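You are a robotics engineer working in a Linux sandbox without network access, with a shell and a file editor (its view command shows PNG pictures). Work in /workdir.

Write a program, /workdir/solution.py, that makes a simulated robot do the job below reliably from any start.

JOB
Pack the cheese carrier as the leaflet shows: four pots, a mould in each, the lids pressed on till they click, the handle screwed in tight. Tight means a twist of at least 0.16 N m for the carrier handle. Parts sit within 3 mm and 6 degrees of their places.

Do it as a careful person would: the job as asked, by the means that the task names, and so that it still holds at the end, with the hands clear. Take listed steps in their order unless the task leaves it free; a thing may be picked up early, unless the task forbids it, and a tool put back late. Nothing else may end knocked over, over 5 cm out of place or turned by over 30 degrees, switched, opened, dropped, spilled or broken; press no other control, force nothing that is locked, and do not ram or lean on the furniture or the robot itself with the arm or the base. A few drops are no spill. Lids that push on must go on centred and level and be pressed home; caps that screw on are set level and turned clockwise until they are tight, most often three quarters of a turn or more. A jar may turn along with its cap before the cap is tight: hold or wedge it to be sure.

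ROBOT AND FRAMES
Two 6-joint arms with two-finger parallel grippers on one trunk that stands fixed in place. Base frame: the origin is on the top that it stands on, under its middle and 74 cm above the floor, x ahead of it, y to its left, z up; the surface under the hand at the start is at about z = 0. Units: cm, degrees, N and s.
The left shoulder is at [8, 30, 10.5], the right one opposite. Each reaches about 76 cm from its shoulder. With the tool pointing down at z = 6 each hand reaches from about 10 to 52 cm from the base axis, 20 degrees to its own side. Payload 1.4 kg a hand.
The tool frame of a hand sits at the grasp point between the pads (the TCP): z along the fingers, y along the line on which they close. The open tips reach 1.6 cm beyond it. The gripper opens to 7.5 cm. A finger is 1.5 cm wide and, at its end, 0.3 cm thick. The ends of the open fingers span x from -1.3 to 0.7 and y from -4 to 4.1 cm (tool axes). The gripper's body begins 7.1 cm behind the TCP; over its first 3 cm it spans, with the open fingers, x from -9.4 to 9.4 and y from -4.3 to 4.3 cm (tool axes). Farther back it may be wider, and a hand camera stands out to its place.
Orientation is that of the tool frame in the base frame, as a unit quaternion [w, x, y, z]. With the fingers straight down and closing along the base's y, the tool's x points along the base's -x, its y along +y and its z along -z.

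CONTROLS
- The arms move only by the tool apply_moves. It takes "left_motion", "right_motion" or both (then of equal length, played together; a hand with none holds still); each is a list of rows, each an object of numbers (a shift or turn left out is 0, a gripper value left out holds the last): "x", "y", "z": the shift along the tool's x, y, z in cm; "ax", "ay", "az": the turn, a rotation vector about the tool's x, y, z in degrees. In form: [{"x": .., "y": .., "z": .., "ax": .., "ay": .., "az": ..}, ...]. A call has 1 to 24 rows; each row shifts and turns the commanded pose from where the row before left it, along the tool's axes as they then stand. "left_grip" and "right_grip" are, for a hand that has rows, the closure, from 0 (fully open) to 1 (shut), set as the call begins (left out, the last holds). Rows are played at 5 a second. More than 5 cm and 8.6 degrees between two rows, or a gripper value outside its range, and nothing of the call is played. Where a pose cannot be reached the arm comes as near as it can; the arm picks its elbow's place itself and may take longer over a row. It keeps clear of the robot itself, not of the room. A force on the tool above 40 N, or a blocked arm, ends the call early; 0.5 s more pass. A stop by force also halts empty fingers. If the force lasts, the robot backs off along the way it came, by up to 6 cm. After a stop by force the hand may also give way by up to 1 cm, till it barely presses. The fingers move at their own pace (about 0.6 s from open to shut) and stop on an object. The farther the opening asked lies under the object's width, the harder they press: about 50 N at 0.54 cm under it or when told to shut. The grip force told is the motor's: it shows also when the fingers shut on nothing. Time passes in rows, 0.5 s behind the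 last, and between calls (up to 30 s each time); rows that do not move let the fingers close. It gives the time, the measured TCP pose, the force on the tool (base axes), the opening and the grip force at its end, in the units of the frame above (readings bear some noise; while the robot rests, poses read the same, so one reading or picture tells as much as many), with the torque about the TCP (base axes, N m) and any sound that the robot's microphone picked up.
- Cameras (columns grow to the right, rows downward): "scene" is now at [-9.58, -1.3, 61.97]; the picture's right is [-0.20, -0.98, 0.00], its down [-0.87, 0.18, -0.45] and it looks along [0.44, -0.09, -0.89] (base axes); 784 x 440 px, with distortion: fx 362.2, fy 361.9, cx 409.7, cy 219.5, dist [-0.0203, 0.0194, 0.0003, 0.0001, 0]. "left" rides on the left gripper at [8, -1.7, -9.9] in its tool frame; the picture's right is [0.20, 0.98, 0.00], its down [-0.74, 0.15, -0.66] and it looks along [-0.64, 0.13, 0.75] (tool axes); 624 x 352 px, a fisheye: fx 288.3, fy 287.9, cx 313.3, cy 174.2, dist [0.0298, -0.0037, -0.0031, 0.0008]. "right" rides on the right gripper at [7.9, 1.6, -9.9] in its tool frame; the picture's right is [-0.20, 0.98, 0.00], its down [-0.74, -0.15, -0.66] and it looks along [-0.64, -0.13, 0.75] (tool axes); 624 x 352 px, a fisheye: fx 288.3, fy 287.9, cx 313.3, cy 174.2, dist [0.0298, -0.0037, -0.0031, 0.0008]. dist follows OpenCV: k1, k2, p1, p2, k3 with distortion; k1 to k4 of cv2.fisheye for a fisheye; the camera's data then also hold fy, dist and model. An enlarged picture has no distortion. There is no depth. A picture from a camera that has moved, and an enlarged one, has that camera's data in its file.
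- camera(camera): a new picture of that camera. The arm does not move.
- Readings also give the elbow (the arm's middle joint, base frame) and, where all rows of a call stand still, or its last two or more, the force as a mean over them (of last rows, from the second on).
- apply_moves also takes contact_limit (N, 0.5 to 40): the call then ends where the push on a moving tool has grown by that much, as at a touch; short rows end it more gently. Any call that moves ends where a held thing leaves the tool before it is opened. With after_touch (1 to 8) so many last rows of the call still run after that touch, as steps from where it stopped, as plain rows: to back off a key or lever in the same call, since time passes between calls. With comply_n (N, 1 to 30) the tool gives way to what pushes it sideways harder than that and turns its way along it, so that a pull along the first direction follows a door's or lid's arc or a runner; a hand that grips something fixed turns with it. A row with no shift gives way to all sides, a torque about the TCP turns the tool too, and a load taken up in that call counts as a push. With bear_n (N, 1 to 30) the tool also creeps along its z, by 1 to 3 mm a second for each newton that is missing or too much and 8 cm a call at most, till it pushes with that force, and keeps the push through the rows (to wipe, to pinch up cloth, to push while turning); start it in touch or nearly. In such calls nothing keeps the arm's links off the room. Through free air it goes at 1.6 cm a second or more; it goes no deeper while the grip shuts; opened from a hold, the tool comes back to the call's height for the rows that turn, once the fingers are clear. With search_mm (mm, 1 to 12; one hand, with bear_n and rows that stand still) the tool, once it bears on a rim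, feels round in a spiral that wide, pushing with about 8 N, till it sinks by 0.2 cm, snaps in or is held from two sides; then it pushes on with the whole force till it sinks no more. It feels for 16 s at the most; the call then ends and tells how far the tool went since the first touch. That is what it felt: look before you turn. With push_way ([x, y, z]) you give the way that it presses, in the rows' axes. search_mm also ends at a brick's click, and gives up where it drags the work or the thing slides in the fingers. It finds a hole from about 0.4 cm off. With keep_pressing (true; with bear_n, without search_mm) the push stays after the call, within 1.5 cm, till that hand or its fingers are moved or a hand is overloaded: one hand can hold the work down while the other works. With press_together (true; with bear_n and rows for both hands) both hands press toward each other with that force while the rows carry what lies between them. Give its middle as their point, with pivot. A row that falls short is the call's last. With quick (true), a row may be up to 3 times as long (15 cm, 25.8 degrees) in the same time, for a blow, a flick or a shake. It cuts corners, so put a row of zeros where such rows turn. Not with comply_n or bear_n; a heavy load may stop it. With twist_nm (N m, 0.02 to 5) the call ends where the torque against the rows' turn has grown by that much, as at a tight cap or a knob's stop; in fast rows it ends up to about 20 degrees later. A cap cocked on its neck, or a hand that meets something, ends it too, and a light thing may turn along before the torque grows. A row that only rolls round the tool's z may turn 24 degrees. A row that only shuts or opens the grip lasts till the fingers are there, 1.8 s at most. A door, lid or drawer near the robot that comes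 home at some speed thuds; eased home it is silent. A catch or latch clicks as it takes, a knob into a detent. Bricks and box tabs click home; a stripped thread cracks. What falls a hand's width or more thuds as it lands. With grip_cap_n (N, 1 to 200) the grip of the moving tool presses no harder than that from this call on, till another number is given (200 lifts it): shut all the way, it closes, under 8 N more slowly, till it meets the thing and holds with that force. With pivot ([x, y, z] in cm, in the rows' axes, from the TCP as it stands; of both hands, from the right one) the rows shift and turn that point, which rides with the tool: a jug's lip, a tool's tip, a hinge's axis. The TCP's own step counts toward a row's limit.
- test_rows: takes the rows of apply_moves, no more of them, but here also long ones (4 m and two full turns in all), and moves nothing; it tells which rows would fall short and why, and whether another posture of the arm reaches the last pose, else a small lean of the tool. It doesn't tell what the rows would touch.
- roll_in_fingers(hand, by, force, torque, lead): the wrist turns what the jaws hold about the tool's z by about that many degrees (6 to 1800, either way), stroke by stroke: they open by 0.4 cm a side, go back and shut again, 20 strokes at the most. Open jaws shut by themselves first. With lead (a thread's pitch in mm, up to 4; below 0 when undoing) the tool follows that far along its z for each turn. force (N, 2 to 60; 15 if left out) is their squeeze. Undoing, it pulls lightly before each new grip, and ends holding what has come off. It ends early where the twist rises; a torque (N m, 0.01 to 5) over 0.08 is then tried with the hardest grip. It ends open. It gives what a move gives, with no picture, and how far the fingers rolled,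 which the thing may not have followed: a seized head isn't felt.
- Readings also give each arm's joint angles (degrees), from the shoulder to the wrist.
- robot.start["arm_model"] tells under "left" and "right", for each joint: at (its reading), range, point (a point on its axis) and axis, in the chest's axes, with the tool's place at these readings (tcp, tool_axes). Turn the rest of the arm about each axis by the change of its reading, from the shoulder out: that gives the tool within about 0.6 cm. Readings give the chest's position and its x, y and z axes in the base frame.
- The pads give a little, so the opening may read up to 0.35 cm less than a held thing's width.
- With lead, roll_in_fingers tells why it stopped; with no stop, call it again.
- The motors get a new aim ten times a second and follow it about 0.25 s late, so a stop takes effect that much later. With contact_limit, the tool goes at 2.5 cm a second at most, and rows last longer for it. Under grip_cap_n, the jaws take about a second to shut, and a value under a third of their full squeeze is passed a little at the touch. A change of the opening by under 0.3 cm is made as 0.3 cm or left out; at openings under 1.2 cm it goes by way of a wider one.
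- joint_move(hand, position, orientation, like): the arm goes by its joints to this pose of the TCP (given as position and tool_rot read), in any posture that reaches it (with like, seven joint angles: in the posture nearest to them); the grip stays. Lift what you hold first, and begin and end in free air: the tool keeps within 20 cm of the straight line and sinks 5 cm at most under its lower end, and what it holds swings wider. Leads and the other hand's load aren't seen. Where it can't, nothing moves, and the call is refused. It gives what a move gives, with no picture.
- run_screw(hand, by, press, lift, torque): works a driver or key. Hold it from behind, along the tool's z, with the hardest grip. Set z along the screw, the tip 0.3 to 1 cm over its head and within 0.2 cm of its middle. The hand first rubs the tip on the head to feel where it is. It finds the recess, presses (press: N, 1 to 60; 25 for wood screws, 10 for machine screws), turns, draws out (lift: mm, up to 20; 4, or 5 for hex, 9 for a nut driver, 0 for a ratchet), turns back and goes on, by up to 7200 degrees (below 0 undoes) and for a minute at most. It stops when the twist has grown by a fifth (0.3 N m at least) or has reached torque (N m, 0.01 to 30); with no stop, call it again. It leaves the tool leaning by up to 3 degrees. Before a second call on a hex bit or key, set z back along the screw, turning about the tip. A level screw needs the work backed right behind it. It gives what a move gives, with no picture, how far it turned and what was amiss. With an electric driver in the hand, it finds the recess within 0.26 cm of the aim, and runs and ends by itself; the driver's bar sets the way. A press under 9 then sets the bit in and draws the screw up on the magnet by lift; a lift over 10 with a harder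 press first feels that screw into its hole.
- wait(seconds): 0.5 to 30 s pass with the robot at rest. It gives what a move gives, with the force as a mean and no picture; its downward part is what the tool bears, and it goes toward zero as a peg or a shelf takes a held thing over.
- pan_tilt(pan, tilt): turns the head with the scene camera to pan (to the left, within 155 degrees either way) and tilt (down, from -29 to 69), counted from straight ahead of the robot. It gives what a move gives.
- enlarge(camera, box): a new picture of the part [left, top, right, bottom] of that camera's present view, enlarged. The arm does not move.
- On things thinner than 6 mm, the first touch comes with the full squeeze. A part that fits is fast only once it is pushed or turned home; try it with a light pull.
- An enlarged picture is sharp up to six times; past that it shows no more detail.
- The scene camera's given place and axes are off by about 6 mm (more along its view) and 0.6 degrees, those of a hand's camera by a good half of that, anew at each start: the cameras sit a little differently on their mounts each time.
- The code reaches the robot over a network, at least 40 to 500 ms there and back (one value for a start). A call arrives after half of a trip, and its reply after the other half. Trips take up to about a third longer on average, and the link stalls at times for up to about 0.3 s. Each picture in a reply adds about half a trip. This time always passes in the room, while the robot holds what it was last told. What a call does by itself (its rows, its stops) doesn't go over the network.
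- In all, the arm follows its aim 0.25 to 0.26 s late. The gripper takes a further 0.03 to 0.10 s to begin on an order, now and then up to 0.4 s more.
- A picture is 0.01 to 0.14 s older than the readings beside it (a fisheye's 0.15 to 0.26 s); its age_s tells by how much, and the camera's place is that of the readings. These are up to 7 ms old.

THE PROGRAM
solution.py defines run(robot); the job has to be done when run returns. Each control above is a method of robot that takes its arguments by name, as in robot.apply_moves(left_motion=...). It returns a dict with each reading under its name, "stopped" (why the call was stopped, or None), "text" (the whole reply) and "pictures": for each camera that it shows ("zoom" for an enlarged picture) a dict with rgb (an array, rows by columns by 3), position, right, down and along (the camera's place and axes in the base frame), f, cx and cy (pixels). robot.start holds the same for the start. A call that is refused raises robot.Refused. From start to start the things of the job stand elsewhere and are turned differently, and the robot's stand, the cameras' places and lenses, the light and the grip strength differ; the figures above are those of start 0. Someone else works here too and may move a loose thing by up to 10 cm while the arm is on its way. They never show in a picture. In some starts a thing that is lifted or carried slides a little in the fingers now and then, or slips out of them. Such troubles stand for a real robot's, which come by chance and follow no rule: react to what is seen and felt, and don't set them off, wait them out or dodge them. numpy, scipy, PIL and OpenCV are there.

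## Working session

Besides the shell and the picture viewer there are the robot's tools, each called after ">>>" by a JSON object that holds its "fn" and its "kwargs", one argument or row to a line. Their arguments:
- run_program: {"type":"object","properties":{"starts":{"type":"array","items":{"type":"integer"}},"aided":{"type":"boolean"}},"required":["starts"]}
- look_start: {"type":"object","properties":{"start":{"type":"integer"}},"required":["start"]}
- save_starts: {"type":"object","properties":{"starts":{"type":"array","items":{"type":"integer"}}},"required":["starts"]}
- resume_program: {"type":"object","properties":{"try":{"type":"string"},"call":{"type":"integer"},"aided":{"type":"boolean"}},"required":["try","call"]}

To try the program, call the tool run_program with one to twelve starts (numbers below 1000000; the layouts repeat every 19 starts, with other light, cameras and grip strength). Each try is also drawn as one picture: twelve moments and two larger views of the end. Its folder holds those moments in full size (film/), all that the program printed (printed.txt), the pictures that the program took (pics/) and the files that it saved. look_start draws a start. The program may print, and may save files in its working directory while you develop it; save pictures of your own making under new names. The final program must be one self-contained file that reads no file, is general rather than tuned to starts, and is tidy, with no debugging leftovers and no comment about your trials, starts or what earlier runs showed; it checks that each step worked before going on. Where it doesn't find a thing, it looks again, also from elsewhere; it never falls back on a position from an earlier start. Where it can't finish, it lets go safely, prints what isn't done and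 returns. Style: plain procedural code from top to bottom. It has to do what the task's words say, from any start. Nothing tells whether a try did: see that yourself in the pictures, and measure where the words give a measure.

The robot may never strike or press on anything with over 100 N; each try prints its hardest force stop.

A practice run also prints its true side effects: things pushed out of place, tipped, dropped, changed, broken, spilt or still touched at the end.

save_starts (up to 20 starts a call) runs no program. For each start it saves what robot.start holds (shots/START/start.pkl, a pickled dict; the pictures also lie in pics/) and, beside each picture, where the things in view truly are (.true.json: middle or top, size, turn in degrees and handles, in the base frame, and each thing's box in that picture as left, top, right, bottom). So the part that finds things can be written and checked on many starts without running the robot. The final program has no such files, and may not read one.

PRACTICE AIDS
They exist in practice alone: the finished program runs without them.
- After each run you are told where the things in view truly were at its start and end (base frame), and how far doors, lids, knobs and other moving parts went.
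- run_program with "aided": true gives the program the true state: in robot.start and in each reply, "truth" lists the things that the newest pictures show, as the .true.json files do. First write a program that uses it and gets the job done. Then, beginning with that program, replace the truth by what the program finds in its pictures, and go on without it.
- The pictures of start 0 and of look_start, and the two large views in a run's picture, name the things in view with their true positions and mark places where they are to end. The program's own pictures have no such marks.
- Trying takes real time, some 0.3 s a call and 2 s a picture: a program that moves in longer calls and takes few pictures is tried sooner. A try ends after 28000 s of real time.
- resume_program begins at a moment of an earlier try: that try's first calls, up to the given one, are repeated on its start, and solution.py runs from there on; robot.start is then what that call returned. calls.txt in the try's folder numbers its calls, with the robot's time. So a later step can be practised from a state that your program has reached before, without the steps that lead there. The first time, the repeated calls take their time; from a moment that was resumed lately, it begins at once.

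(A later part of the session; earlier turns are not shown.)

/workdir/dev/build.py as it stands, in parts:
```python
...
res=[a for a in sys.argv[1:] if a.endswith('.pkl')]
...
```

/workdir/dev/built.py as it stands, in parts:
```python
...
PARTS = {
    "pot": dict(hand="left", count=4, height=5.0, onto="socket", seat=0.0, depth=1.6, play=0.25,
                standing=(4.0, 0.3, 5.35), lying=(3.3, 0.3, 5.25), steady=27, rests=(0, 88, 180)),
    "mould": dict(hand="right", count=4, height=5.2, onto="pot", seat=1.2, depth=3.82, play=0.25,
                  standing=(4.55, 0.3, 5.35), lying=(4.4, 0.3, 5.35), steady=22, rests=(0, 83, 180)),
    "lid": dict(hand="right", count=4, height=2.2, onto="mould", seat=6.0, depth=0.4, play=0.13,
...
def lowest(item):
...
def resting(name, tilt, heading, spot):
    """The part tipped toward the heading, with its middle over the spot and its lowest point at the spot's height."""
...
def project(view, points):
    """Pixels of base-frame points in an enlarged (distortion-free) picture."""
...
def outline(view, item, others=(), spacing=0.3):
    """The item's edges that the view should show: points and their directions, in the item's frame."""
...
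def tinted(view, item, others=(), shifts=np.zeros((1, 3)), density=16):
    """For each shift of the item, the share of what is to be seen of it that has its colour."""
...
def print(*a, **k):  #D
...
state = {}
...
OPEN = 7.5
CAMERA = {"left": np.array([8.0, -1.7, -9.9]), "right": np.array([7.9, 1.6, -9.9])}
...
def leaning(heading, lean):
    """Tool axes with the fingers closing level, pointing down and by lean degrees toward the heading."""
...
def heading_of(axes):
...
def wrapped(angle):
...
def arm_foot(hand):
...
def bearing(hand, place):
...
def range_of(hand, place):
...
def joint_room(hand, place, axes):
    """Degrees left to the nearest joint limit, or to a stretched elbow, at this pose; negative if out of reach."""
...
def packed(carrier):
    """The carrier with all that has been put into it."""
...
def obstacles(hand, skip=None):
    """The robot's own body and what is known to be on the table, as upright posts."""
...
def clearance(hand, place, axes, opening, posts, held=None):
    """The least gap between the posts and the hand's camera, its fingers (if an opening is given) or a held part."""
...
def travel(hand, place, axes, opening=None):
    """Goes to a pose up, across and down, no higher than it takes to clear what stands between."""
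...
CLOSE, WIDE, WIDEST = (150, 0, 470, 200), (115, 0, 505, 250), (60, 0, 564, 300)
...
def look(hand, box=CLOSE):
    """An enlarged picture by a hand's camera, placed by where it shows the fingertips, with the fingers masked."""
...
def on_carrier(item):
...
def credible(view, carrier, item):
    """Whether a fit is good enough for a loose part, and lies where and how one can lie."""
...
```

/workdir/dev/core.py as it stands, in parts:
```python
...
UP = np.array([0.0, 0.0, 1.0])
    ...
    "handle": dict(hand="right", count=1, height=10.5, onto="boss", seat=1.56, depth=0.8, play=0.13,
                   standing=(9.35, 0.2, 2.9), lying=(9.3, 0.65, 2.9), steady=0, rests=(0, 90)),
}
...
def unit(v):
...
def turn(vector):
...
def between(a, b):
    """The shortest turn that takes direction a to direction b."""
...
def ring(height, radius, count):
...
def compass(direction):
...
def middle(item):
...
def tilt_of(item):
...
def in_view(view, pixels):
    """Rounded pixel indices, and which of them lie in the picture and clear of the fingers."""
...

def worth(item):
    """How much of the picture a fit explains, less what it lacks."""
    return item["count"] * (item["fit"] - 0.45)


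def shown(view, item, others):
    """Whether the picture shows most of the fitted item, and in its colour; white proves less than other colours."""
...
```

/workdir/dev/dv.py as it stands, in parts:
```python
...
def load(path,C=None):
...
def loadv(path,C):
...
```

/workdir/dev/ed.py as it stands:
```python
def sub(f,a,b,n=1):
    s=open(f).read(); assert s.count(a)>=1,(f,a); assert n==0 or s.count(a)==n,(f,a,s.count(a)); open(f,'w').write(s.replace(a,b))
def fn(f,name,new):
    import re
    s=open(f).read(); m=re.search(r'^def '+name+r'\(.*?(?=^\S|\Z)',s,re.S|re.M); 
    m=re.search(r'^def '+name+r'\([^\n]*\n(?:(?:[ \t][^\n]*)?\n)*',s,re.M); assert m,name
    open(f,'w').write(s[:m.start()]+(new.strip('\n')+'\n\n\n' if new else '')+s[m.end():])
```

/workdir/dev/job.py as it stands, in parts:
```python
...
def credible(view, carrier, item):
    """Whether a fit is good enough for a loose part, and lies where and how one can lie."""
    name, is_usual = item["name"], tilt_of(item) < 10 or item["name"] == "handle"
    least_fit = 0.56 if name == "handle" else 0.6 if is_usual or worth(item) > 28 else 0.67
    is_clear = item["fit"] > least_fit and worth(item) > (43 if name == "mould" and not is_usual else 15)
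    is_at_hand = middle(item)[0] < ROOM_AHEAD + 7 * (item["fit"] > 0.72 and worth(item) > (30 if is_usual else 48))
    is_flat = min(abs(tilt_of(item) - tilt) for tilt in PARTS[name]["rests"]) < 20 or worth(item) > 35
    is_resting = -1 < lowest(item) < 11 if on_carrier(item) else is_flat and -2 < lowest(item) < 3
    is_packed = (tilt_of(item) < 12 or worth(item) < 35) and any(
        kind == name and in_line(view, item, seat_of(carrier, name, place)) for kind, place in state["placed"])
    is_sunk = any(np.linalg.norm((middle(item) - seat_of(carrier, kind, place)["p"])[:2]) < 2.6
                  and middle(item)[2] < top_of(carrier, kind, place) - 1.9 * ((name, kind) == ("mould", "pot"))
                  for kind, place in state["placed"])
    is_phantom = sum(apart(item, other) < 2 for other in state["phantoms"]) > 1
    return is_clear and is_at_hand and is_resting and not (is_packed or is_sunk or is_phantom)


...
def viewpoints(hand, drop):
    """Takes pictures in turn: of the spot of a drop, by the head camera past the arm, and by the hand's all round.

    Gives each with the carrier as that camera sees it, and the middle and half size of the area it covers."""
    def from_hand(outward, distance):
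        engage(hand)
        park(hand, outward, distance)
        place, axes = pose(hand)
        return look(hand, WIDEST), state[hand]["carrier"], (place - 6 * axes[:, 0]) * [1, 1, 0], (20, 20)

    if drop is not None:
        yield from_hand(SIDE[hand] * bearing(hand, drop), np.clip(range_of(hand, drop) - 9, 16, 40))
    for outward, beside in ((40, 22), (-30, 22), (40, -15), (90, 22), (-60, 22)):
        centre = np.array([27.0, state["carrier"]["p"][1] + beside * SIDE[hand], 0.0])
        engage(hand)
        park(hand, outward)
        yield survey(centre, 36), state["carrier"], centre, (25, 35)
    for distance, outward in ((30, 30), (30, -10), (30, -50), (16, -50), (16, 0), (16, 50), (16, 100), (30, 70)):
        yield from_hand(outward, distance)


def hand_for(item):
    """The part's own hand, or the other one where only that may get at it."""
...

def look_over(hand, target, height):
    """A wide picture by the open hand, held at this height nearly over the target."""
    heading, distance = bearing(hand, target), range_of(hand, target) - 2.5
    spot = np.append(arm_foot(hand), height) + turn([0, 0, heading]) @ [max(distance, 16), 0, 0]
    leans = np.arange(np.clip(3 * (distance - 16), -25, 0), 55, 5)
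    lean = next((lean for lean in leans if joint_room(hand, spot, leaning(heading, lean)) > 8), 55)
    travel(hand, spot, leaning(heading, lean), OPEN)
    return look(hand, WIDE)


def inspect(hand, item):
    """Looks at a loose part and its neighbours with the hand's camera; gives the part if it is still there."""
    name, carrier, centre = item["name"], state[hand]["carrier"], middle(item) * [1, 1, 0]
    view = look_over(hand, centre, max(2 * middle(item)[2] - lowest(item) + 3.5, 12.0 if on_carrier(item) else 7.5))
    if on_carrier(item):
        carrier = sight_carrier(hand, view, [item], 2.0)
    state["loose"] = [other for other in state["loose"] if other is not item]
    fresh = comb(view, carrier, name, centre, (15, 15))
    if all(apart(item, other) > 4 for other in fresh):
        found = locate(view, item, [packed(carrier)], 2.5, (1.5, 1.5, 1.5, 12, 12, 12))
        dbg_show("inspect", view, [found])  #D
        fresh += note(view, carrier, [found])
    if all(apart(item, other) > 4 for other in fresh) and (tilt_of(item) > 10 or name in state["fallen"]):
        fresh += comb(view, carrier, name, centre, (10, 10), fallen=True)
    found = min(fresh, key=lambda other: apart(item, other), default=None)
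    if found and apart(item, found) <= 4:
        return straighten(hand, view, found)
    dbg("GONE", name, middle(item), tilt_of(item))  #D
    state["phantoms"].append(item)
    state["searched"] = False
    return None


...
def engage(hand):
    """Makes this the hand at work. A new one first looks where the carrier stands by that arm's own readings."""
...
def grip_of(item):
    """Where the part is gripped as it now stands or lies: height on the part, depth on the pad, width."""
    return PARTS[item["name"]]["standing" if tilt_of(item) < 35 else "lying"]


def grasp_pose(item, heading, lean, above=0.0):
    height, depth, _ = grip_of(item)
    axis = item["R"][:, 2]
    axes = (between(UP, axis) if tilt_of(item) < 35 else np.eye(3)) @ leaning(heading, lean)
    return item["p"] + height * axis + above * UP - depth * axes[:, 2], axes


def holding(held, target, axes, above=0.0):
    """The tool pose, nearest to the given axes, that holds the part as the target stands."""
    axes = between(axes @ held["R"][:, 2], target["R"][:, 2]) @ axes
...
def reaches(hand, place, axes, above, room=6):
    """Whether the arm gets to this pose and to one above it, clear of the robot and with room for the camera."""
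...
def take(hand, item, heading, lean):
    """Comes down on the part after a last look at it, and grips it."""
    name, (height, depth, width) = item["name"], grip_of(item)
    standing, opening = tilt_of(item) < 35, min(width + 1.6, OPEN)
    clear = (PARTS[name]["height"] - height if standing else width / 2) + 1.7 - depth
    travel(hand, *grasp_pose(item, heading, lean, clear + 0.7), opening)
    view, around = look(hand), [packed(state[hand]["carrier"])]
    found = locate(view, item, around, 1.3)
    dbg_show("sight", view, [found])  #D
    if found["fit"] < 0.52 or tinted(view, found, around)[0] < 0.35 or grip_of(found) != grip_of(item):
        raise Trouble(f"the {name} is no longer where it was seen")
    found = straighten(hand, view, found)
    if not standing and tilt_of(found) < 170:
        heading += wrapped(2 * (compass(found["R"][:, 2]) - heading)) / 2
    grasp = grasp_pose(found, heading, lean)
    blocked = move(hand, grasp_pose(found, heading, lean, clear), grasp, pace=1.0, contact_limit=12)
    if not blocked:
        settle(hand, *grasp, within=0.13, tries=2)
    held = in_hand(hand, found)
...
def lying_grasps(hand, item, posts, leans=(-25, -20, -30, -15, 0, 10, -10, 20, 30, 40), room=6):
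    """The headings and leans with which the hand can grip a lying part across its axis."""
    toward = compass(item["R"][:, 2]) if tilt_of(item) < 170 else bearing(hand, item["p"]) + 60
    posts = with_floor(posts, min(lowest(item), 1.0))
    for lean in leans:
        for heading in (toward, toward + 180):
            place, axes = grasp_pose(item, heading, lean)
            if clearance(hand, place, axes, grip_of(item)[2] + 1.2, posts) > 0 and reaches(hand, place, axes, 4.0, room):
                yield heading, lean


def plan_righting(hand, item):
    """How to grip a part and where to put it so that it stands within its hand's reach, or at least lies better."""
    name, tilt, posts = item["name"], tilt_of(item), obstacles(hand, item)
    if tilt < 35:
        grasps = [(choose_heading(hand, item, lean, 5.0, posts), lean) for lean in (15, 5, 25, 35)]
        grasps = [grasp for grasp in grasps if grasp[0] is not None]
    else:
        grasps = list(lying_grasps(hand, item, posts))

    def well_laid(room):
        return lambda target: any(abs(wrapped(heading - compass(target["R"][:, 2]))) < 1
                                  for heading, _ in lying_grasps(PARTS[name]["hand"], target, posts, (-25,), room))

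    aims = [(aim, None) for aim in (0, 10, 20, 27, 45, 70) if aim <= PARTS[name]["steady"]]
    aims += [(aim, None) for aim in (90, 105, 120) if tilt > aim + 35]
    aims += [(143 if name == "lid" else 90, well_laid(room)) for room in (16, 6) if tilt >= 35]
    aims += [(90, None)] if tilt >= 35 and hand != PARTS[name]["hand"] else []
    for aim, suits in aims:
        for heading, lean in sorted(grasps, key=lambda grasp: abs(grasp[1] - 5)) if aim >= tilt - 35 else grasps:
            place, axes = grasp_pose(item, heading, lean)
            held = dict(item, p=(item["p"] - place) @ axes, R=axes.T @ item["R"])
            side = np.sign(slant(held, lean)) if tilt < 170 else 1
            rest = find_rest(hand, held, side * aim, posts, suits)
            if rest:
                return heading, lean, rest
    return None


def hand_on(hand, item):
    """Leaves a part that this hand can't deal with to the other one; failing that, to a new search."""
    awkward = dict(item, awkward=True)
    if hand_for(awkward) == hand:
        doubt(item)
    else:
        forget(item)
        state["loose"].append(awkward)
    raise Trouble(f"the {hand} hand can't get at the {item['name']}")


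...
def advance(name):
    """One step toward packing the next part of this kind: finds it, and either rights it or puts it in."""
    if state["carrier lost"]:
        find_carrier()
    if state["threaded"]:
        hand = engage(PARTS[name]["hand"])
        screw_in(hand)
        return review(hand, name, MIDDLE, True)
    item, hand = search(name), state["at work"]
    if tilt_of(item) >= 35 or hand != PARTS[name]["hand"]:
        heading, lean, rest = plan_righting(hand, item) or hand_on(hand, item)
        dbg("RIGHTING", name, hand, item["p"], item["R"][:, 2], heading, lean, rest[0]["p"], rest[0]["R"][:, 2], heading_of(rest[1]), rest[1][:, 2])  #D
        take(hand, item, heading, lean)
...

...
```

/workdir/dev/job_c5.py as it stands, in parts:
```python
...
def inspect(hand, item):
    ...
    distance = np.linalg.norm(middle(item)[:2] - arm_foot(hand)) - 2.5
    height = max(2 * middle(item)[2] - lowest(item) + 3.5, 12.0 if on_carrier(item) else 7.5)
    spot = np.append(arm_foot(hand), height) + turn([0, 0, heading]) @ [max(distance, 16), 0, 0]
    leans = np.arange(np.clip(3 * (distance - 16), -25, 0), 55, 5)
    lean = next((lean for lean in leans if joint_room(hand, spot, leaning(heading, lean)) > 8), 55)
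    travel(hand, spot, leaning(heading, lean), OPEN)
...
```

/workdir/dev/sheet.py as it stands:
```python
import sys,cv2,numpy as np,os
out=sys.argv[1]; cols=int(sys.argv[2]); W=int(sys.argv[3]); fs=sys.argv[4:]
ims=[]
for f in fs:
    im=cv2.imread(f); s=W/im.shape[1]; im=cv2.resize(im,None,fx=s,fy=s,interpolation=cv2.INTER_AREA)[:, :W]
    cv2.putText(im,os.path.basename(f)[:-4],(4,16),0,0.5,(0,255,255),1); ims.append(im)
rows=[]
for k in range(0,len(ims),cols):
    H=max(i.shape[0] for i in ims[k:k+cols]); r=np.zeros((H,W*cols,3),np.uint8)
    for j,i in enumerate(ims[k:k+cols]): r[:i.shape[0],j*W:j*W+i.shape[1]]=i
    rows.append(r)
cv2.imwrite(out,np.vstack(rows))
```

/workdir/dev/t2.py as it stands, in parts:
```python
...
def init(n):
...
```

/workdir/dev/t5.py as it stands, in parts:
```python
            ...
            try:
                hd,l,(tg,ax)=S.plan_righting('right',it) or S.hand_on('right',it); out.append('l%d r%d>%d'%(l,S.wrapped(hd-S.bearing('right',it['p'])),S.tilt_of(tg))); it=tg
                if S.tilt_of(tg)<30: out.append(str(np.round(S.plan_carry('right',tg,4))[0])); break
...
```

```bash
cd /workdir/dev; cat > t20.py <<'E'
from t2 import *
import glob
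init(11)
for f in ['258/v396_inspect','258/v409_inspect']:
    f='../runs/018_start'+f+'.pkl'; d=pickle.load(open(f,'rb')); v,items,_=loadv(f,S); it=items[0]
    st=pickle.load(open(sorted(glob.glob(f.rsplit('/',1)[0]+'/state_4*.pkl'))[0],'rb')); car=st['right']['carrier']
    S.state.update(placed=d['placed'],loose=[],carrier=d['carrier']); o=[S.packed(car)]
    print(it['count'],len(S.outline(v,it)[0]),S.tinted(v,it,o),S.tinted(v,it),S.credible(v,car,it),S.lowest(it),S.on_carrier(it))
    c=S.project(v,(it['p']+9.3*it['R'][:,2])[None])[0].astype(int); print(v['rgb'][c[1]+8,c[0]-8],v['rgb'][c[1]+14,c[0]])
E
python t20.py
```

```text
BEGAN 08:53:01
96 121 [0.29] [0.25] True 1.4292921918705623 True
[118  84  54] [154 114  81]
90 117 [0.24] [0.2] True 1.3896884158462688 True
[122  89  60] [145 108  80]
```

```bash
cd /workdir/runs/018_start258; n=$(grep -n "pot slipped" log.txt | head -1 | cut -d: -f1); tail -n +$n log.txt | grep -E "Trouble|RIGHT|PLAN|sight|grasp error|cap_n=35|GONE" | head -24 | cut -c1-190; F=$(ls v0[3-9]*_sight.jpg v1[0-2]*_sight.jpg| head -6); echo $F; python ../../dev/sheet.py /tmp/s.jpg 3 400 $F
```

```text
Trouble: the pot slipped out of the fingers
    GONE pot [ 40.05 -10.25   1.85] 80.51
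    PLAN pot 0 [36.99 -2.81  3.44] 15 -16.64 -47.91
    v28 sight [36.53 -3.68  3.38] [-0.34 -0.43  0.84] fit 0.97/126
    grasp error [0.1  0.09 0.22] [ 1.21 -0.23  4.24]
#32 t=57.1 w=102  left_motion=1 left_grip=1.0 grip_cap_n=35 -> [34.95, -3.48, 7.03] F [1.4, -1.4, 2.4] T [0.05, 0.02, 0.03] w 0.72 41.8  
Trouble: the fingers did not close on the pot
    PLAN pot 0 [36.39 -2.96  3.16] 30 -32.33 -47.92
    v38 sight [35.99 -3.61  3.14] [-0.01 -0.47  0.88] fit 0.93/131
    grasp error [ 0.03 -0.02 -0.04] [ 2.04 -0.    3.71]
#42 t=72.2 w=128  left_motion=1 left_grip=1.0 grip_cap_n=35 -> [36.58, -4.26, 7.55] F [1.6, 3.0, 0.0] T [0.06, -0.08, 0.01] w 0.67 43.7  
Trouble: the fingers did not close on the pot
    PLAN pot 0 [36.65 -3.25  3.04] 15 -17.34 -47.93
    v48 sight [36.29 -3.96  3.2 ] [-0.25 -0.3   0.92] fit 0.98/125
    grasp error [ 0.08  0.07 -0.1 ] [ 1.05 -0.06  4.03]
#52 t=86.4 w=155  left_motion=1 left_grip=1.0 grip_cap_n=35 -> [35.01, -3.16, 7.44] F [0.6, 2.6, -0.2] T [0.05, -0.01, 0.11] w 0.65 42.0  
Trouble: the fingers did not close on the pot
    PLAN pot 1 [38.9  16.35  1.12] 20 -22.54 -54.54
    v60 sight [39.03 16.36  1.09] [ 0. -0.  1.] fit 0.97/158
    grasp error [ 0.04 -0.07 -0.06] [1.38 0.06 3.99]
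#64 t=103.1 w=182  left_motion=1 left_grip=1.0 grip_cap_n=35 -> [38.86, 16.41, 6.33] F [-0.3, -0.3, -0.2] T [-0.02, 0.0, 0.0] w 5.26 30.7  
    PLAN pot 3 [39.14 25.44  1.12] 15 -22.83 -63.74
    v80 sight [39.25 25.54  1.16] [0. 0. 1.] fit 0.94/159
    grasp error [ 0.   -0.04 -0.03] [1.06 0.06 4.13]
v038_sight.jpg v048_sight.jpg v060_sight.jpg v080_sight.jpg v099_sight.jpg v122_sight.jpg
```

View /tmp/s.jpg

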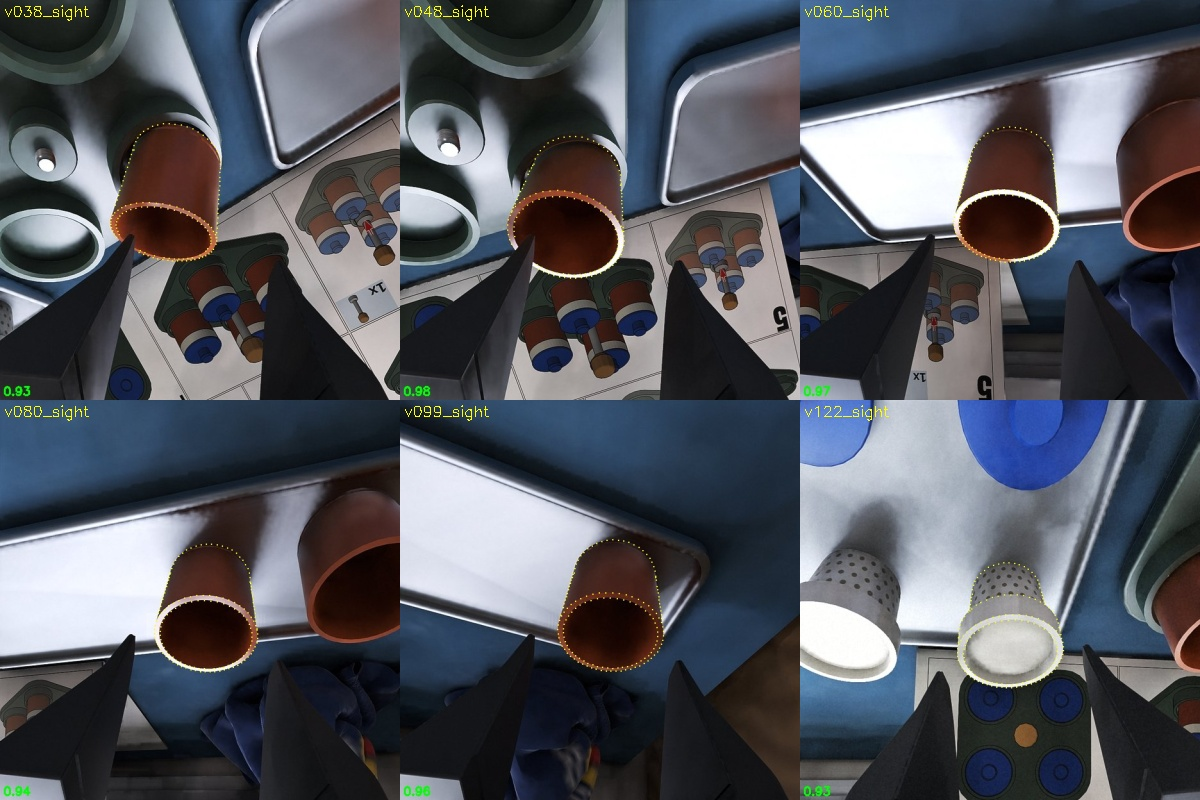

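```bash
cd /workdir/dev; cat > e4.py <<'E'
from ed import *
sub('core.py','''standing=(9.35, 0.2, 2.9), lying=(9.3, 0.65, 2.9), steady=0, rests=(0, 90)),''',
 '''standing=(9.35, 0.2, 2.9), lying=(9.3, 0.65, 2.9), foot=(0.6, 0.65, 2.8), steady=0, rests=(0, 90)),''')
sub('core.py','''def worth(item):''','''def perforated(view, mould):
    """Whether the picture shows edges, those of its holes, all over the side of the mould that faces the camera."""
    spots = np.vstack([ring(height, 2.15, 24) for height in (0.8, 1.5, 2.2, 2.9)])
    world, normals = spots @ mould["R"].T + mould["p"], unit(spots * [1, 1, 0]) @ mould["R"].T
    u, v, seen = in_view(view, project(view, world))
    seen &= (normals * unit(view["position"] - world)).sum(1) > 0.4
    scale = view["f"] / ((middle(mould) - view["position"]) @ view["along"])
    return (view["gaps"].min(0)[v, u][seen] < 0.21 * scale).sum() > max(0.72 * seen.sum(), 19)


def worth(item):''')
sub('job.py','''    is_clear = item["fit"] > least_fit and worth(item) > (43 if name == "mould" and not is_usual else 15)
''','''    least_worth = 15 if name != "mould" or is_usual else 25 if perforated(view, item) else 44
    is_clear = item["fit"] > least_fit and worth(item) > least_worth
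''')
fn('job.py','grasp_pose','''
def grasp_pose(item, heading, lean, above=0.0):
    """The tool pose for gripping the part, or that far short of it on the way there."""
    height, depth, _ = grip_of(item)
    axis = item["R"][:, 2]
    top = axis if tilt_of(item) < 35 else UP
    axes = between(UP, top) @ leaning(heading, lean)
    return item["p"] + height * axis + above * top - depth * axes[:, 2], axes
''')
sub('job.py','''"standing" if tilt_of(item) < 35 else "lying"]''','''"standing" if tilt_of(item) < 35 else "foot" if item.get("by foot") else "lying"]''')
fn('job.py','look_over','''
def lanes(hand):
    """The two headings along which the hand's camera looks between the pots."""
    carrier = state[hand]["carrier"]
    outward = bearing(hand, carrier["p"])
    return outward + (compass(carrier["R"][:, 0]) - outward) % 90 - np.array([0, 90])


def look_over(hand, target, height, heading=None):
    """A wide picture by the open hand, held at this height nearly over the target, along the heading if it can."""
    outward, distance = bearing(hand, target), range_of(hand, target) - 2.5
    spot = np.append(arm_foot(hand), height) + turn([0, 0, outward]) @ [max(distance, 16), 0, 0]
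    ways = [(spot, leaning(outward, lean)) for lean in np.arange(np.clip(3 * (distance - 16), -25, 0), 56, 5)]
    if heading is not None:
        spot = np.append(target[:2], height) - turn([0, 0, heading]) @ [height - 9.5, CAMERA[hand][1], 0]
        ways = [(spot, leaning(heading, lean)) for lean in (0, 5, -5, 10, -10, 15, 20, 25, 30, 35)] + ways
    travel(hand, *next((way for way in ways if joint_room(hand, *way) > 8), ways[-1]), OPEN)
    return look(hand, WIDE)
''')
sub('job.py','''    view = look_over(hand, centre, max(2 * middle(item)[2] - lowest(item) + 3.5, 12.0 if on_carrier(item) else 7.5))
''','''    height = max(2 * middle(item)[2] - lowest(item) + 3.5, 12.0 if on_carrier(item) else 7.5)
    lane = min(lanes(hand), key=lambda heading: abs(wrapped(2 * (heading - compass(item["R"][:, 2])))))
    view = look_over(hand, centre, height, lane if name == "handle" and on_carrier(item) else None)
''')
sub('job.py','''np.clip(range_of(hand, drop) - 9, 16, 40))
''','''np.clip(range_of(hand, drop) - 9, 16, 40))
        carrier = state[hand]["carrier"]
        for heading in lanes(hand) if np.linalg.norm((drop - carrier["p"])[:2]) < 15 else ():
            yield look_over(engage(hand), carrier["p"], 17.0, heading), carrier, carrier["p"] * [1, 1, 0], (15, 15)
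''')
sub('job.py','''    if found["fit"] < 0.52 or tinted(view, found, around)[0] < 0.35 or grip_of(found) != grip_of(item):
''','''    in_colour = item.get("by foot") or tinted(view, found, around)[0] > 0.35
    if found["fit"] < 0.52 or not in_colour or grip_of(found) != grip_of(item):
''')
sub('job.py','''        heading, lean, rest = plan_righting(hand, item) or hand_on(hand, item)
''','''        plan = plan_righting(hand, item)
        if not plan and name == "handle" and not (hand_for(dict(item, awkward=True)) != hand and False):
            item = dict(item, **{"by foot": True})
            plan = plan_righting(hand, item)
        heading, lean, rest = plan or hand_on(hand, item)
''')
sub('job.py',''' and not (hand_for(dict(item, awkward=True)) != hand and False):''',''':''')
sub('job.py','''item = dict(item, **{"by foot": True})''','''item = dict(item, by_foot=True)''')
sub('job.py','''item.get("by foot")''','''item.get("by_foot")''',2)
sub('job.py','''    awkward = dict(item, awkward=True)
''','''    awkward = dict(item, awkward=True, by_foot=False)
''')
E
python e4.py; python build.py test; cat > t21.py <<'E'
from t2 import *
import glob
init(11)
for f in ['018_start258/v409_inspect','017_start236/v323_fallen_handle']:
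    f='../runs/'+f+'.pkl'; d=pickle.load(open(f,'rb')); v,items,_=loadv(f,S); it=items[0]
    st=pickle.load(open(sorted(glob.glob(f.rsplit('/',1)[0]+'/state_4*.pkl'))[0],'rb')); car=st['right']['carrier']
    S.state.update(placed=d['placed'],loose=[],carrier=car)
    for h in S.SIDE: S.state[h]['carrier']=car
    S.state['right']['spots']=st['right']['spots']
    print(car['p'],S.lanes('right'))
    for hd in S.lanes('right'):
      for tg,z in ((car['p'],17),(S.middle(it),12)):
        spot=np.append(tg[:2],z)-S.turn([0,0,hd])@[z-9.5,1.6,0]; print('  ',round(hd),z,next((l for l in (0,5,-5,10,-10,15,20,25,30,35) if S.joint_room('right',spot,S.leaning(hd,l))>8),None),end='')
    print()
    for h in S.SIDE:
      for bf in (False,True):
        p=S.plan_righting(h,dict(it,by_foot=bf)); print(h,bf,p and (round(p[0]),p[1],S.middle(p[2][0]),round(S.tilt_of(p[2][0])),round(S.heading_of(p[2][1])),p[2][1][:,2]))
rows=pickle.load(open('/tmp/rows.pkl','rb')); c={}
for x in rows:
    if x['tilt']>10 and x['fit']>0.6 and x['worth']>15:
        v,_,_=loadv(x['f'],S); S.state.update(placed=x['placed'],carrier=x['car']); k=(x['ok'],bool(S.shown(v,x['item'],[S.packed(x['car'])]) and S.credible(v,x['car'],x['item']))); c[k]=c.get(k,0)+1
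        if k[0]!=k[1]: print(k,x['f'][8:],S.middle(x['item']),round(x['tilt']),round(x['fit'],2),x['count'])
print(c)
E
python t21.py
```

```text
BEGAN 08:54:46
[32.06 -4.66  0.  ] [89.71 -0.29]
   90 17 15   90 12 0   0 17 15   0 12 0
left False None
left True None
right False None
right True (290, 30, array([17.06, -7.  ,  1.47]), 90, -236, array([-0.33,  0.49, -0.81]))
[32.11  3.97  0.  ] [89.04 -0.96]
   89 17 20   89 12 20   -1 17 25   -1 12 25
left False (93, -25, array([17.11,  0.  ,  5.25]), 0, -70, array([ 0.33, -0.9 , -0.29]))
left True None
right False None
right True None
(np.True_, False) 018_start251/v247_fallen_mould.pkl [ 30.79 -25.06   2.32] 101 0.8 58
(np.True_, False) 018_start251/v317_fallen_mould.pkl [ 29.56 -26.89   4.66] 101 0.63 103
{(np.True_, True): 23, (np.False_, False): 262, (np.True_, False): 2}
```

```bash
cd /workdir/dev; python - <<'E'
from ed import *
sub('job.py','''            if clearance(hand, place, axes, grip_of(item)[2] + 1.2, posts) > 0 and reaches(hand, place, axes, 4.0, room):
''','''            if (clearance(hand, place, axes, grip_of(item)[2] + 1.2, posts) > 0
                    and clearance(hand, place, axes, None, posts) > 2.2 and reaches(hand, place, axes, 4.0, room)):
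''')
s=open('t21.py').read(); s=s[:s.index("rows=")]
s=s.replace("        p=S.plan_righting","        print('     ',[(round(a),b) for a,b in S.lying_grasps(h,dict(it,by_foot=bf),S.obstacles(h,it))])\n        p=S.plan_righting"); open('t21.py','w').write(s)
E
python build.py test; python t21.py;  python t5.py | grep -E "^(1|2|13|14|15) " | cut -c1-110
```

```text
BEGAN 08:55:28
[32.06 -4.66  0.  ] [89.71 -0.29]
   90 17 15   90 12 0   0 17 15   0 12 0
      []
left False None
      []
left True None
      []
right False None
      [(290, -25), (290, -20), (290, -30), (290, -15), (290, 0), (110, 10), (290, -10), (110, 20), (110, 30), (110, 40)]
right True None
[32.11  3.97  0.  ] [89.04 -0.96]
   89 17 20   89 12 20   -1 17 25   -1 12 25
      [(93, -25), (93, -20), (93, -30), (93, -15), (93, -10), (273, 20), (273, 30), (273, 40)]
left False (93, -25, array([17.11,  0.  ,  5.25]), 0, -70, array([ 0.33, -0.9 , -0.29]))
      []
left True None
      []
right False None
      []
right True None
1 :: ['l-25 r9>89', 'l-25 r-129>0', '20.0'] ['l-25 r17>0', '20.0'] 
2 :: ['l-25 r-3>0', '15.0'] ['l-10 r-2>89', 'l-25 r-128>0', '15.0'] 
13 :: ["the right hand can't get at the handle"] ['l-25 r-27>0', '15.0'] 
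14 :: ["the right hand can't get at the handle"] ['l-25 r56>0', '15.0'] 
15 :: ['l-30 r-42>89', 'l-25 r-129>0', '15.0'] ['l-25 r-81>0', '15.0'] 
```

```bash
cd /workdir/dev; python - <<'E'
from ed import *
sub('job.py','''    aims += [(90, None)] if tilt >= 35 and hand != PARTS[name]["hand"] else []
''','''    if tilt >= 35 and (hand != PARTS[name]["hand"] or item.get("by_foot") or on_carrier(item)):
        aims.append((143 if name == "lid" else 90, None))
''')
sub('t5.py',"S.plan_righting('right',it) or","S.plan_righting('right',it) or S.plan_righting('right',dict(it,by_foot=True)) or")
E
python build.py test; python t21.py | grep -E "^right True";  python t5.py | grep -E "^(13|14) " | cut -c1-130; cat > t22.py <<'E'
from t2 import *
g=np.random.default_rng(1); res={}
for k in range(150):
    n=int(g.choice([2,4,7,8,11,13,14,18,1,15])); T=init(n); c=S.state['carrier']['p']
    S.state['placed']=[(k,p) for k in('pot','mould','lid') for p in range(4)]
    S.state['right']['spots']=[np.array([*t['centre'][:2],.6]) for t in T if t['name'] in('cheese mould','cheese lid')]
    h=[t for t in T if 'handle' in t['name']][0]; a=g.uniform(0,6.28); pos=np.array([*h['centre'][:2],0.])+g.uniform(4,10)*np.array([np.cos(a),np.sin(a),0])
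    it=S.resting('handle',90,g.uniform(0,360) if k%2 else h['yaw']+180,pos); pts=it['p']+np.outer([0,5,10.5],it['R'][:,2])
    if min(S.range_of('right',p) for p in pts)<8 or np.abs(pts[:,:2]-c[:2]).max(1).min()<11: continue
    out=[]; it0=it
    for j in range(5):
        p=S.plan_righting('right',it); f=''
        if not p: p=S.plan_righting('right',dict(it,by_foot=True)); f='f'
        if not p: out.append('X'); print(n,S.middle(it0),round(S.range_of('right',S.middle(it0))),round(S.wrapped(S.compass(it0['R'][:,2])-S.bearing('right',S.middle(it0)))),out); break
        it=p[2][0]; out.append(f+str(round(S.tilt_of(it))))
        if S.tilt_of(it)<30: break
    res[' '.join(out)]=res.get(' '.join(out),0)+1
print(res)
E
timeout 500 python t22.py
```

```text
right True (290, 0, array([17.06,  0.  ,  1.47]), 90, 70, array([ 0.04,  0.1 , -0.99]))
right True None
13 :: ['l0 r-11>89', 'l-25 r-128>0', '15.0'] ['l-25 r-27>0', '15.0'] 
14 :: ['l-10 r26>89', 'l-25 r-128>0', '15.0'] ['l-25 r56>0', '15.0'] 
BEGAN 08:56:11
{'90 0': 39, '0': 84, 'f90 0': 6}
```

```bash
cd /workdir/dev; DROPS='{"random":1}' python build.py 7000; python lint.py ../solution.py | head -5
```

```text
unused local a in dbg_alarm
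unused local view in dbg_truth
unused globals {'run'}
long lines [48, 512, 853, 1215, 1416, 1423]
```

>>> {"fn": "run_program", "kwargs": {
  "starts": [236,251,258,263,265,271],
  "aided": true
}}

```text
start 236: the program ran to its end; ended at 963 s after 496 calls; force stops 0; side effects: none; picture: runs/019_start236/film.png
truly, at the start (base frame, cm): cheese carrier middle [32.3, 4.0, 1.9], turned -90.0 degrees; cheese pot middle [39.1, 44.1, 3.1], turned -90.0 degrees; cheese mould middle [39.8, -10.9, 3.2], turned -90.0 degrees; cheese pot middle [39.1, 35.7, 3.1], turned -90.0 degrees; cheese mould middle [39.8, -19.3, 3.2], turned -90.0 degrees; cheese pot middle [39.1, 27.3, 3.1], turned -90.0 degrees; cheese mould middle [39.8, -27.7, 3.2], turned -90.0 degrees; cheese pot middle [39.1, 18.9, 3.1], turned -90.0 degrees; cheese mould middle [39.8, -36.1, 3.2], turned -90.0 degrees; cheese lid middle [31.3, -10.9, 1.7], turned -90.0 degrees; cheese lid middle [31.3, -19.3, 1.7], turned -90.0 degrees; cheese lid middle [31.3, -27.7, 1.7], turned -90.0 degrees; cheese lid middle [31.3, -36.1, 1.7], turned -90.0 degrees; carrier handle middle [22.5, -37.2, 2.1], turned 173.0 degrees; steel tray middle [39.1, 31.5, 0.7], turned -90.0 degrees; steel tray middle [31.8, -23.5, 0.7], turned -90.0 degrees
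truly, at the end (base frame, cm): cheese carrier middle [32.3, 4.0, 1.9], turned -90.0 degrees; cheese pot middle [28.0, 8.4, 3.9], turned -158.0 degrees; cheese mould middle [36.8, 8.5, 5.2], turned -76.0 degrees; cheese pot middle [27.9, -0.3, 3.9], turned -153.0 degrees; cheese mould middle [28.1, 8.5, 5.2], turned -47.0 degrees; cheese pot middle [36.7, 8.5, 3.9], turned -121.0 degrees; cheese mould middle [36.9, -0.3, 5.2], turned -53.0 degrees; cheese pot middle [36.8, -0.3, 3.9], turned -118.0 degrees; cheese mould middle [27.9, -0.2, 5.2], turned -27.0 degrees; cheese lid middle [36.8, 8.5, 8.5], turned -76.0 degrees; cheese lid middle [28.1, 8.5, 8.5], turned -55.0 degrees; cheese lid middle [36.9, -0.3, 8.5], turned -51.0 degrees; cheese lid middle [27.9, -0.2, 8.5], turned -24.0 degrees; carrier handle middle [31.0, 11.2, 2.2], turned -168.0 degrees; steel tray middle [31.7, -23.4, 0.7], turned -90.0 degrees; steel tray middle [39.2, 31.5, 0.7], turned -90.0 degrees
Trouble: the mould slipped out of the fingers
Trouble: the mould slipped out of the fingers
Trouble: the lid slipped out of the fingers
Trouble: the handle slipped out of the fingers
Trouble: no handle is to be seen
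Trouble: no handle is to be seen
Trouble: no handle is to be seen
Trouble: no handle is to be seen
Not done: 1 handle

start 251: the program ran to its end; ended at 2183 s after 442 calls; force stops 0; side effects: none; picture: runs/019_start251/film.png
truly, at the start (base frame, cm): cheese carrier middle [32.3, -16.0, 1.9], turned -90.0 degrees; cheese pot middle [37.9, 25.1, 3.1], turned 147.0 degrees; cheese mould middle [39.8, -30.9, 3.2], turned -90.0 degrees; cheese pot middle [39.1, 15.7, 3.1], turned -90.0 degrees; cheese mould middle [39.8, -39.3, 3.2], turned -90.0 degrees; cheese pot middle [39.1, 7.3, 3.1], turned -90.0 degrees; cheese mould middle [39.8, -47.7, 3.2], turned -90.0 degrees; cheese pot middle [39.1, -1.1, 3.1], turned -90.0 degrees; cheese mould middle [39.8, -56.1, 3.2], turned -90.0 degrees; cheese lid middle [31.3, -30.9, 1.7], turned -90.0 degrees; cheese lid middle [25.0, -39.5, 1.7], turned -12.0 degrees; cheese lid middle [31.3, -47.7, 1.7], turned -90.0 degrees; cheese lid middle [31.3, -56.1, 1.7], turned -90.0 degrees; carrier handle middle [10.5, -48.3, 1.5], turned -115.0 degrees; blue t-shirt middle [56.9, 21.6, 3.3], its own corners (two of the hem, then the upper outer ends) [[50.4, 21.4, 0.1], [55.8, 21.0, 0.1], [60.5, 11.8, 0.1], [51.6, 28.9, 0.1]], the middle of its top edge [63.6, 20.5, 0.2], 18% lying open; steel tray middle [39.1, 11.5, 0.7], turned -90.0 degrees
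truly, at the end (base frame, cm): cheese carrier middle [32.3, -16.0, 1.9], turned -90.0 degrees; cheese pot middle [27.8, -11.6, 3.9], turned 93.0 degrees; cheese mould middle [36.8, -11.6, 5.2], turned -59.0 degrees; cheese pot middle [36.7, -11.7, 3.9], turned -121.0 degrees; cheese mould middle [36.8, -20.5, 5.2], turned -58.0 degrees; cheese pot middle [36.8, -20.5, 3.9], turned -114.0 degrees; cheese mould middle [31.8, -24.7, 3.8], turned 42.0 degrees; cheese pot middle [27.8, -20.4, 3.9], turned -141.0 degrees; cheese mould middle [27.8, -11.6, 5.2], turned -13.0 degrees; cheese lid middle [31.3, -30.9, 1.7], turned -90.0 degrees; cheese lid middle [25.0, -39.5, 1.7], turned -12.0 degrees; cheese lid middle [31.3, -47.7, 1.7], turned -90.0 degrees; cheese lid middle [31.3, -56.1, 1.7], turned -90.0 degrees; carrier handle middle [10.5, -48.3, 1.5], turned -115.0 degrees; steel tray middle [31.8, -43.5, 0.7], turned -90.0 degrees; steel tray middle [39.1, 11.5, 0.7], turned -90.0 degrees
Trouble: the pot slipped out of the fingers
Trouble: the mould slipped out of the fingers
Trouble: the right hand can't get at the mould
Trouble: the right hand can't get at the mould
Trouble: no mould is to be seen
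Trouble: no mould is to be seen
Trouble: no mould is to be seen
Trouble: no mould is to be seen
Not done: 1 mould, 4 lid, 1 handle

start 258: the program ran to its end; ended at 774 s after 494 calls; force stops 0; side effects: none; picture: runs/019_start258/film.png
truly, at the start (base frame, cm): cheese carrier middle [32.7, -5.9, 1.9], turned -91.0 degrees; cheese pot middle [37.8, 33.4, 3.1], turned 29.0 degrees; cheese mould middle [39.8, -20.9, 3.2], turned -90.0 degrees; cheese pot middle [39.1, 25.7, 3.1], turned -90.0 degrees; cheese mould middle [39.8, -29.3, 3.2], turned -90.0 degrees; cheese pot middle [39.1, 17.3, 3.1], turned -90.0 degrees; cheese mould middle [39.8, -37.7, 3.2], turned -90.0 degrees; cheese pot middle [39.1, 8.9, 3.1], turned -90.0 degrees; cheese mould middle [39.8, -46.1, 3.2], turned -90.0 degrees; cheese lid middle [31.3, -20.9, 1.7], turned -90.0 degrees; cheese lid middle [31.3, -29.3, 1.7], turned -90.0 degrees; cheese lid middle [31.3, -37.7, 1.7], turned -90.0 degrees; cheese lid middle [31.3, -46.1, 1.7], turned -90.0 degrees; carrier handle middle [9.8, -46.7, 1.5], turned -100.0 degrees; steel tray middle [39.1, 21.5, 0.7], turned -90.0 degrees; steel tray middle [31.8, -33.5, 0.7], turned -90.0 degrees
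truly, at the end (base frame, cm): cheese carrier middle [32.7, -5.9, 1.9], turned -91.0 degrees; cheese pot middle [28.4, -1.3, 3.9], turned -35.0 degrees; cheese mould middle [37.3, -1.4, 5.2], turned -63.0 degrees; cheese pot middle [37.3, -1.5, 3.9], turned -116.0 degrees; cheese mould middle [37.2, -10.3, 5.2], turned -57.0 degrees; cheese pot middle [28.3, -10.2, 3.9], turned -135.0 degrees; cheese mould middle [28.4, -1.3, 5.2], turned 20.0 degrees; cheese pot middle [37.1, -10.4, 3.9], turned -30.0 degrees; cheese mould middle [28.3, -10.1, 5.2], turned -17.0 degrees; cheese lid middle [37.3, -1.4, 8.5], turned -69.0 degrees; cheese lid middle [37.2, -10.3, 8.5], turned -63.0 degrees; cheese lid middle [28.4, -1.3, 8.5], turned -20.0 degrees; cheese lid middle [28.3, -10.1, 8.5], turned -15.0 degrees; carrier handle middle [39.7, -5.0, 2.2], turned -128.0 degrees; steel tray middle [31.8, -33.5, 0.7], turned -90.0 degrees; steel tray middle [39.1, 21.5, 0.7], turned -90.0 degrees
Trouble: the pot slipped out of the fingers
Trouble: the mould slipped out of the fingers
Trouble: the lid slipped out of the fingers
Trouble: the handle slipped out of the fingers
Trouble: the handle slipped out of the fingers
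Trouble: the handle slipped out of the fingers
Trouble: the right hand can't get at the handle
Trouble: the right hand can't get at the handle
Trouble: the left hand can't get at the handle
Trouble: the right hand can't get at the handle
Trouble: the left hand can't get at the handle
Trouble: the right hand can't get at the handle
Not done: 1 handle

start 263: the program ran to its end; ended at 959 s after 567 calls; force stops 0; side effects: none; picture: runs/019_start263/film.png
truly, at the start (base frame, cm): cheese carrier middle [32.3, 4.0, 1.9], turned -90.0 degrees; cheese pot middle [39.1, 44.1, 3.1], turned -90.0 degrees; cheese mould middle [39.8, -10.9, 3.2], turned -90.0 degrees; cheese pot middle [39.1, 35.7, 3.1], turned -90.0 degrees; cheese mould middle [39.8, -19.3, 3.2], turned -90.0 degrees; cheese pot middle [39.1, 27.3, 3.1], turned -90.0 degrees; cheese mould middle [41.4, -28.6, 3.2], turned -15.0 degrees; cheese pot middle [39.1, 18.9, 3.1], turned -90.0 degrees; cheese mould middle [39.8, -36.1, 3.2], turned -90.0 degrees; cheese lid middle [31.3, -10.9, 1.7], turned -90.0 degrees; cheese lid middle [31.3, -19.3, 1.7], turned -90.0 degrees; cheese lid middle [31.3, -27.7, 1.7], turned -90.0 degrees; cheese lid middle [31.3, -36.1, 1.7], turned -90.0 degrees; carrier handle middle [23.3, -38.1, 2.1], turned -8.0 degrees; steel tray middle [39.1, 31.5, 0.7], turned -90.0 degrees; steel tray middle [31.8, -23.5, 0.7], turned -90.0 degrees
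truly, at the end (base frame, cm): cheese carrier middle [32.3, 4.0, 1.9], turned -90.0 degrees; cheese pot middle [27.9, 8.5, 3.9], turned -156.0 degrees; cheese mould middle [36.8, 8.6, 5.2], turned -71.0 degrees; cheese pot middle [27.8, -0.4, 3.9], turned -172.0 degrees; cheese mould middle [27.8, 8.5, 5.2], turned -47.0 degrees; cheese pot middle [36.7, 8.5, 3.9], turned -122.0 degrees; cheese mould middle [36.9, -0.3, 5.2], turned 124.0 degrees; cheese pot middle [36.8, -0.3, 3.9], turned -113.0 degrees; cheese mould middle [27.8, -0.3, 5.2], turned -45.0 degrees; cheese lid middle [36.8, 8.6, 8.5], turned -78.0 degrees; cheese lid middle [27.8, 8.5, 8.5], turned -53.0 degrees; cheese lid middle [36.9, -0.3, 8.5], turned -46.0 degrees; cheese lid middle [27.8, -0.3, 8.5], turned -101.0 degrees; carrier handle middle [32.3, 4.0, 8.3], turned 108.0 degrees; steel tray middle [31.2, -22.7, 0.7], turned -87.0 degrees; steel tray middle [39.1, 31.5, 0.7], turned -90.0 degrees
Trouble: the pot slipped out of the fingers
Trouble: the mould slipped out of the fingers
Trouble: the lid slipped out of the fingers
Trouble: the handle slipped out of the fingers
Trouble: the fingers met something beside the handle
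Trouble: the fingers met something beside the handle
Trouble: the fingers met something beside the handle
The carrier is packed.

start 265: the program ran to its end; ended at 857 s after 469 calls; force stops 0; side effects: none; picture: runs/019_start265/film.png
truly, at the start (base frame, cm): cheese carrier middle [32.3, -16.0, 1.9], turned -90.0 degrees; cheese pot middle [37.1, 23.6, 3.1], turned -95.0 degrees; cheese mould middle [39.8, -30.9, 3.2], turned -90.0 degrees; cheese pot middle [39.1, 15.7, 3.1], turned -90.0 degrees; cheese mould middle [39.8, -39.3, 3.2], turned -90.0 degrees; cheese pot middle [39.1, 7.3, 3.1], turned -90.0 degrees; cheese mould middle [39.8, -47.7, 3.2], turned -90.0 degrees; cheese pot middle [39.1, -1.1, 3.1], turned -90.0 degrees; cheese mould middle [39.8, -56.1, 3.2], turned -90.0 degrees; cheese lid middle [31.3, -30.9, 1.7], turned -90.0 degrees; cheese lid middle [31.3, -39.3, 1.7], turned -90.0 degrees; cheese lid middle [25.4, -48.2, 1.7], turned 113.0 degrees; cheese lid middle [31.3, -56.1, 1.7], turned -90.0 degrees; carrier handle middle [4.6, -49.6, 1.5], turned -125.0 degrees; blue t-shirt middle [56.9, 21.6, 3.3], its own corners (two of the hem, then the upper outer ends) [[50.4, 21.4, 0.1], [55.8, 21.0, 0.1], [60.5, 11.8, 0.1], [51.6, 28.9, 0.1]], the middle of its top edge [63.6, 20.5, 0.2], 18% lying open; steel tray middle [39.1, 11.5, 0.7], turned -90.0 degrees
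truly, at the end (base frame, cm): cheese carrier middle [32.3, -16.0, 1.9], turned -90.0 degrees; cheese pot middle [27.9, -11.7, 3.9], turned -144.0 degrees; cheese mould middle [36.8, -11.4, 5.2], turned -58.0 degrees; cheese pot middle [36.7, -11.5, 3.9], turned -121.0 degrees; cheese mould middle [36.8, -20.4, 5.2], turned -58.0 degrees; cheese pot middle [28.0, -20.4, 3.9], turned -121.0 degrees; cheese mould middle [27.9, -11.7, 5.2], turned -19.0 degrees; cheese pot middle [36.8, -20.4, 3.9], turned -110.0 degrees; cheese mould middle [28.0, -20.5, 5.2], turned -29.0 degrees; cheese lid middle [36.8, -11.4, 8.5], turned -57.0 degrees; cheese lid middle [36.8, -20.4, 8.5], turned -54.0 degrees; cheese lid middle [27.9, -11.7, 8.5], turned -165.0 degrees; cheese lid middle [28.0, -20.5, 8.5], turned -21.0 degrees; carrier handle middle [32.3, -16.0, 8.3], turned -35.0 degrees; steel tray middle [31.8, -43.5, 0.7], turned -90.0 degrees; steel tray middle [39.0, 11.5, 0.7], turned -90.0 degrees
Trouble: the mould slipped out of the fingers
Trouble: the lid slipped out of the fingers
Trouble: the handle slipped out of the fingers
The carrier is packed.

start 271: the program ran to its end; ended at 911 s after 494 calls; force stops 0; side effects: none; picture: runs/019_start271/film.png
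truly, at the start (base frame, cm): cheese carrier middle [32.3, -1.0, 1.9], turned -90.0 degrees; cheese pot middle [39.1, 39.1, 3.1], turned -90.0 degrees; cheese mould middle [39.8, -15.9, 3.2], turned -90.0 degrees; cheese pot middle [39.1, 30.7, 3.1], turned -90.0 degrees; cheese mould middle [39.8, -24.3, 3.2], turned -90.0 degrees; cheese pot middle [39.1, 22.3, 3.1], turned -90.0 degrees; cheese mould middle [39.8, -32.7, 3.2], turned -90.0 degrees; cheese pot middle [39.1, 13.9, 3.1], turned -90.0 degrees; cheese mould middle [39.8, -41.1, 3.2], turned -90.0 degrees; cheese lid middle [31.3, -15.9, 1.7], turned -90.0 degrees; cheese lid middle [31.3, -24.3, 1.7], turned -90.0 degrees; cheese lid middle [31.3, -32.7, 1.7], turned -90.0 degrees; cheese lid middle [31.3, -41.1, 1.7], turned -90.0 degrees; carrier handle middle [22.7, -38.2, 2.1], turned 100.0 degrees; steel tray middle [39.1, 26.5, 0.7], turned -90.0 degrees; steel tray middle [31.8, -28.5, 0.7], turned -90.0 degrees
truly, at the end (base frame, cm): cheese carrier middle [32.3, -1.0, 1.9], turned -90.0 degrees; cheese pot middle [28.0, 3.5, 3.9], turned -154.0 degrees; cheese mould middle [36.8, 3.4, 5.2], turned -66.0 degrees; cheese pot middle [36.8, 3.4, 3.9], turned -131.0 degrees; cheese mould middle [28.0, 3.5, 5.2], turned -44.0 degrees; cheese pot middle [27.8, -5.3, 3.9], turned -121.0 degrees; cheese mould middle [36.8, -5.3, 5.2], turned 76.0 degrees; cheese pot middle [36.8, -5.3, 3.9], turned -61.0 degrees; cheese mould middle [27.8, -5.2, 5.2], turned -24.0 degrees; cheese lid middle [36.8, 3.4, 8.5], turned -72.0 degrees; cheese lid middle [28.0, 3.5, 8.5], turned -47.0 degrees; cheese lid middle [36.8, -5.3, 8.5], turned -45.0 degrees; cheese lid middle [27.8, -5.2, 8.5], turned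 -19.0 degrees; carrier handle middle [32.3, -1.0, 8.3], turned -87.0 degrees; steel tray middle [31.8, -28.5, 0.7], turned -90.0 degrees; steel tray middle [39.1, 26.5, 0.7], turned -90.0 degrees
Trouble: the pot slipped out of the fingers
Trouble: the mould slipped out of the fingers
Trouble: the lid slipped out of the fingers
Trouble: the handle slipped out of the fingers
The carrier is packed.
```

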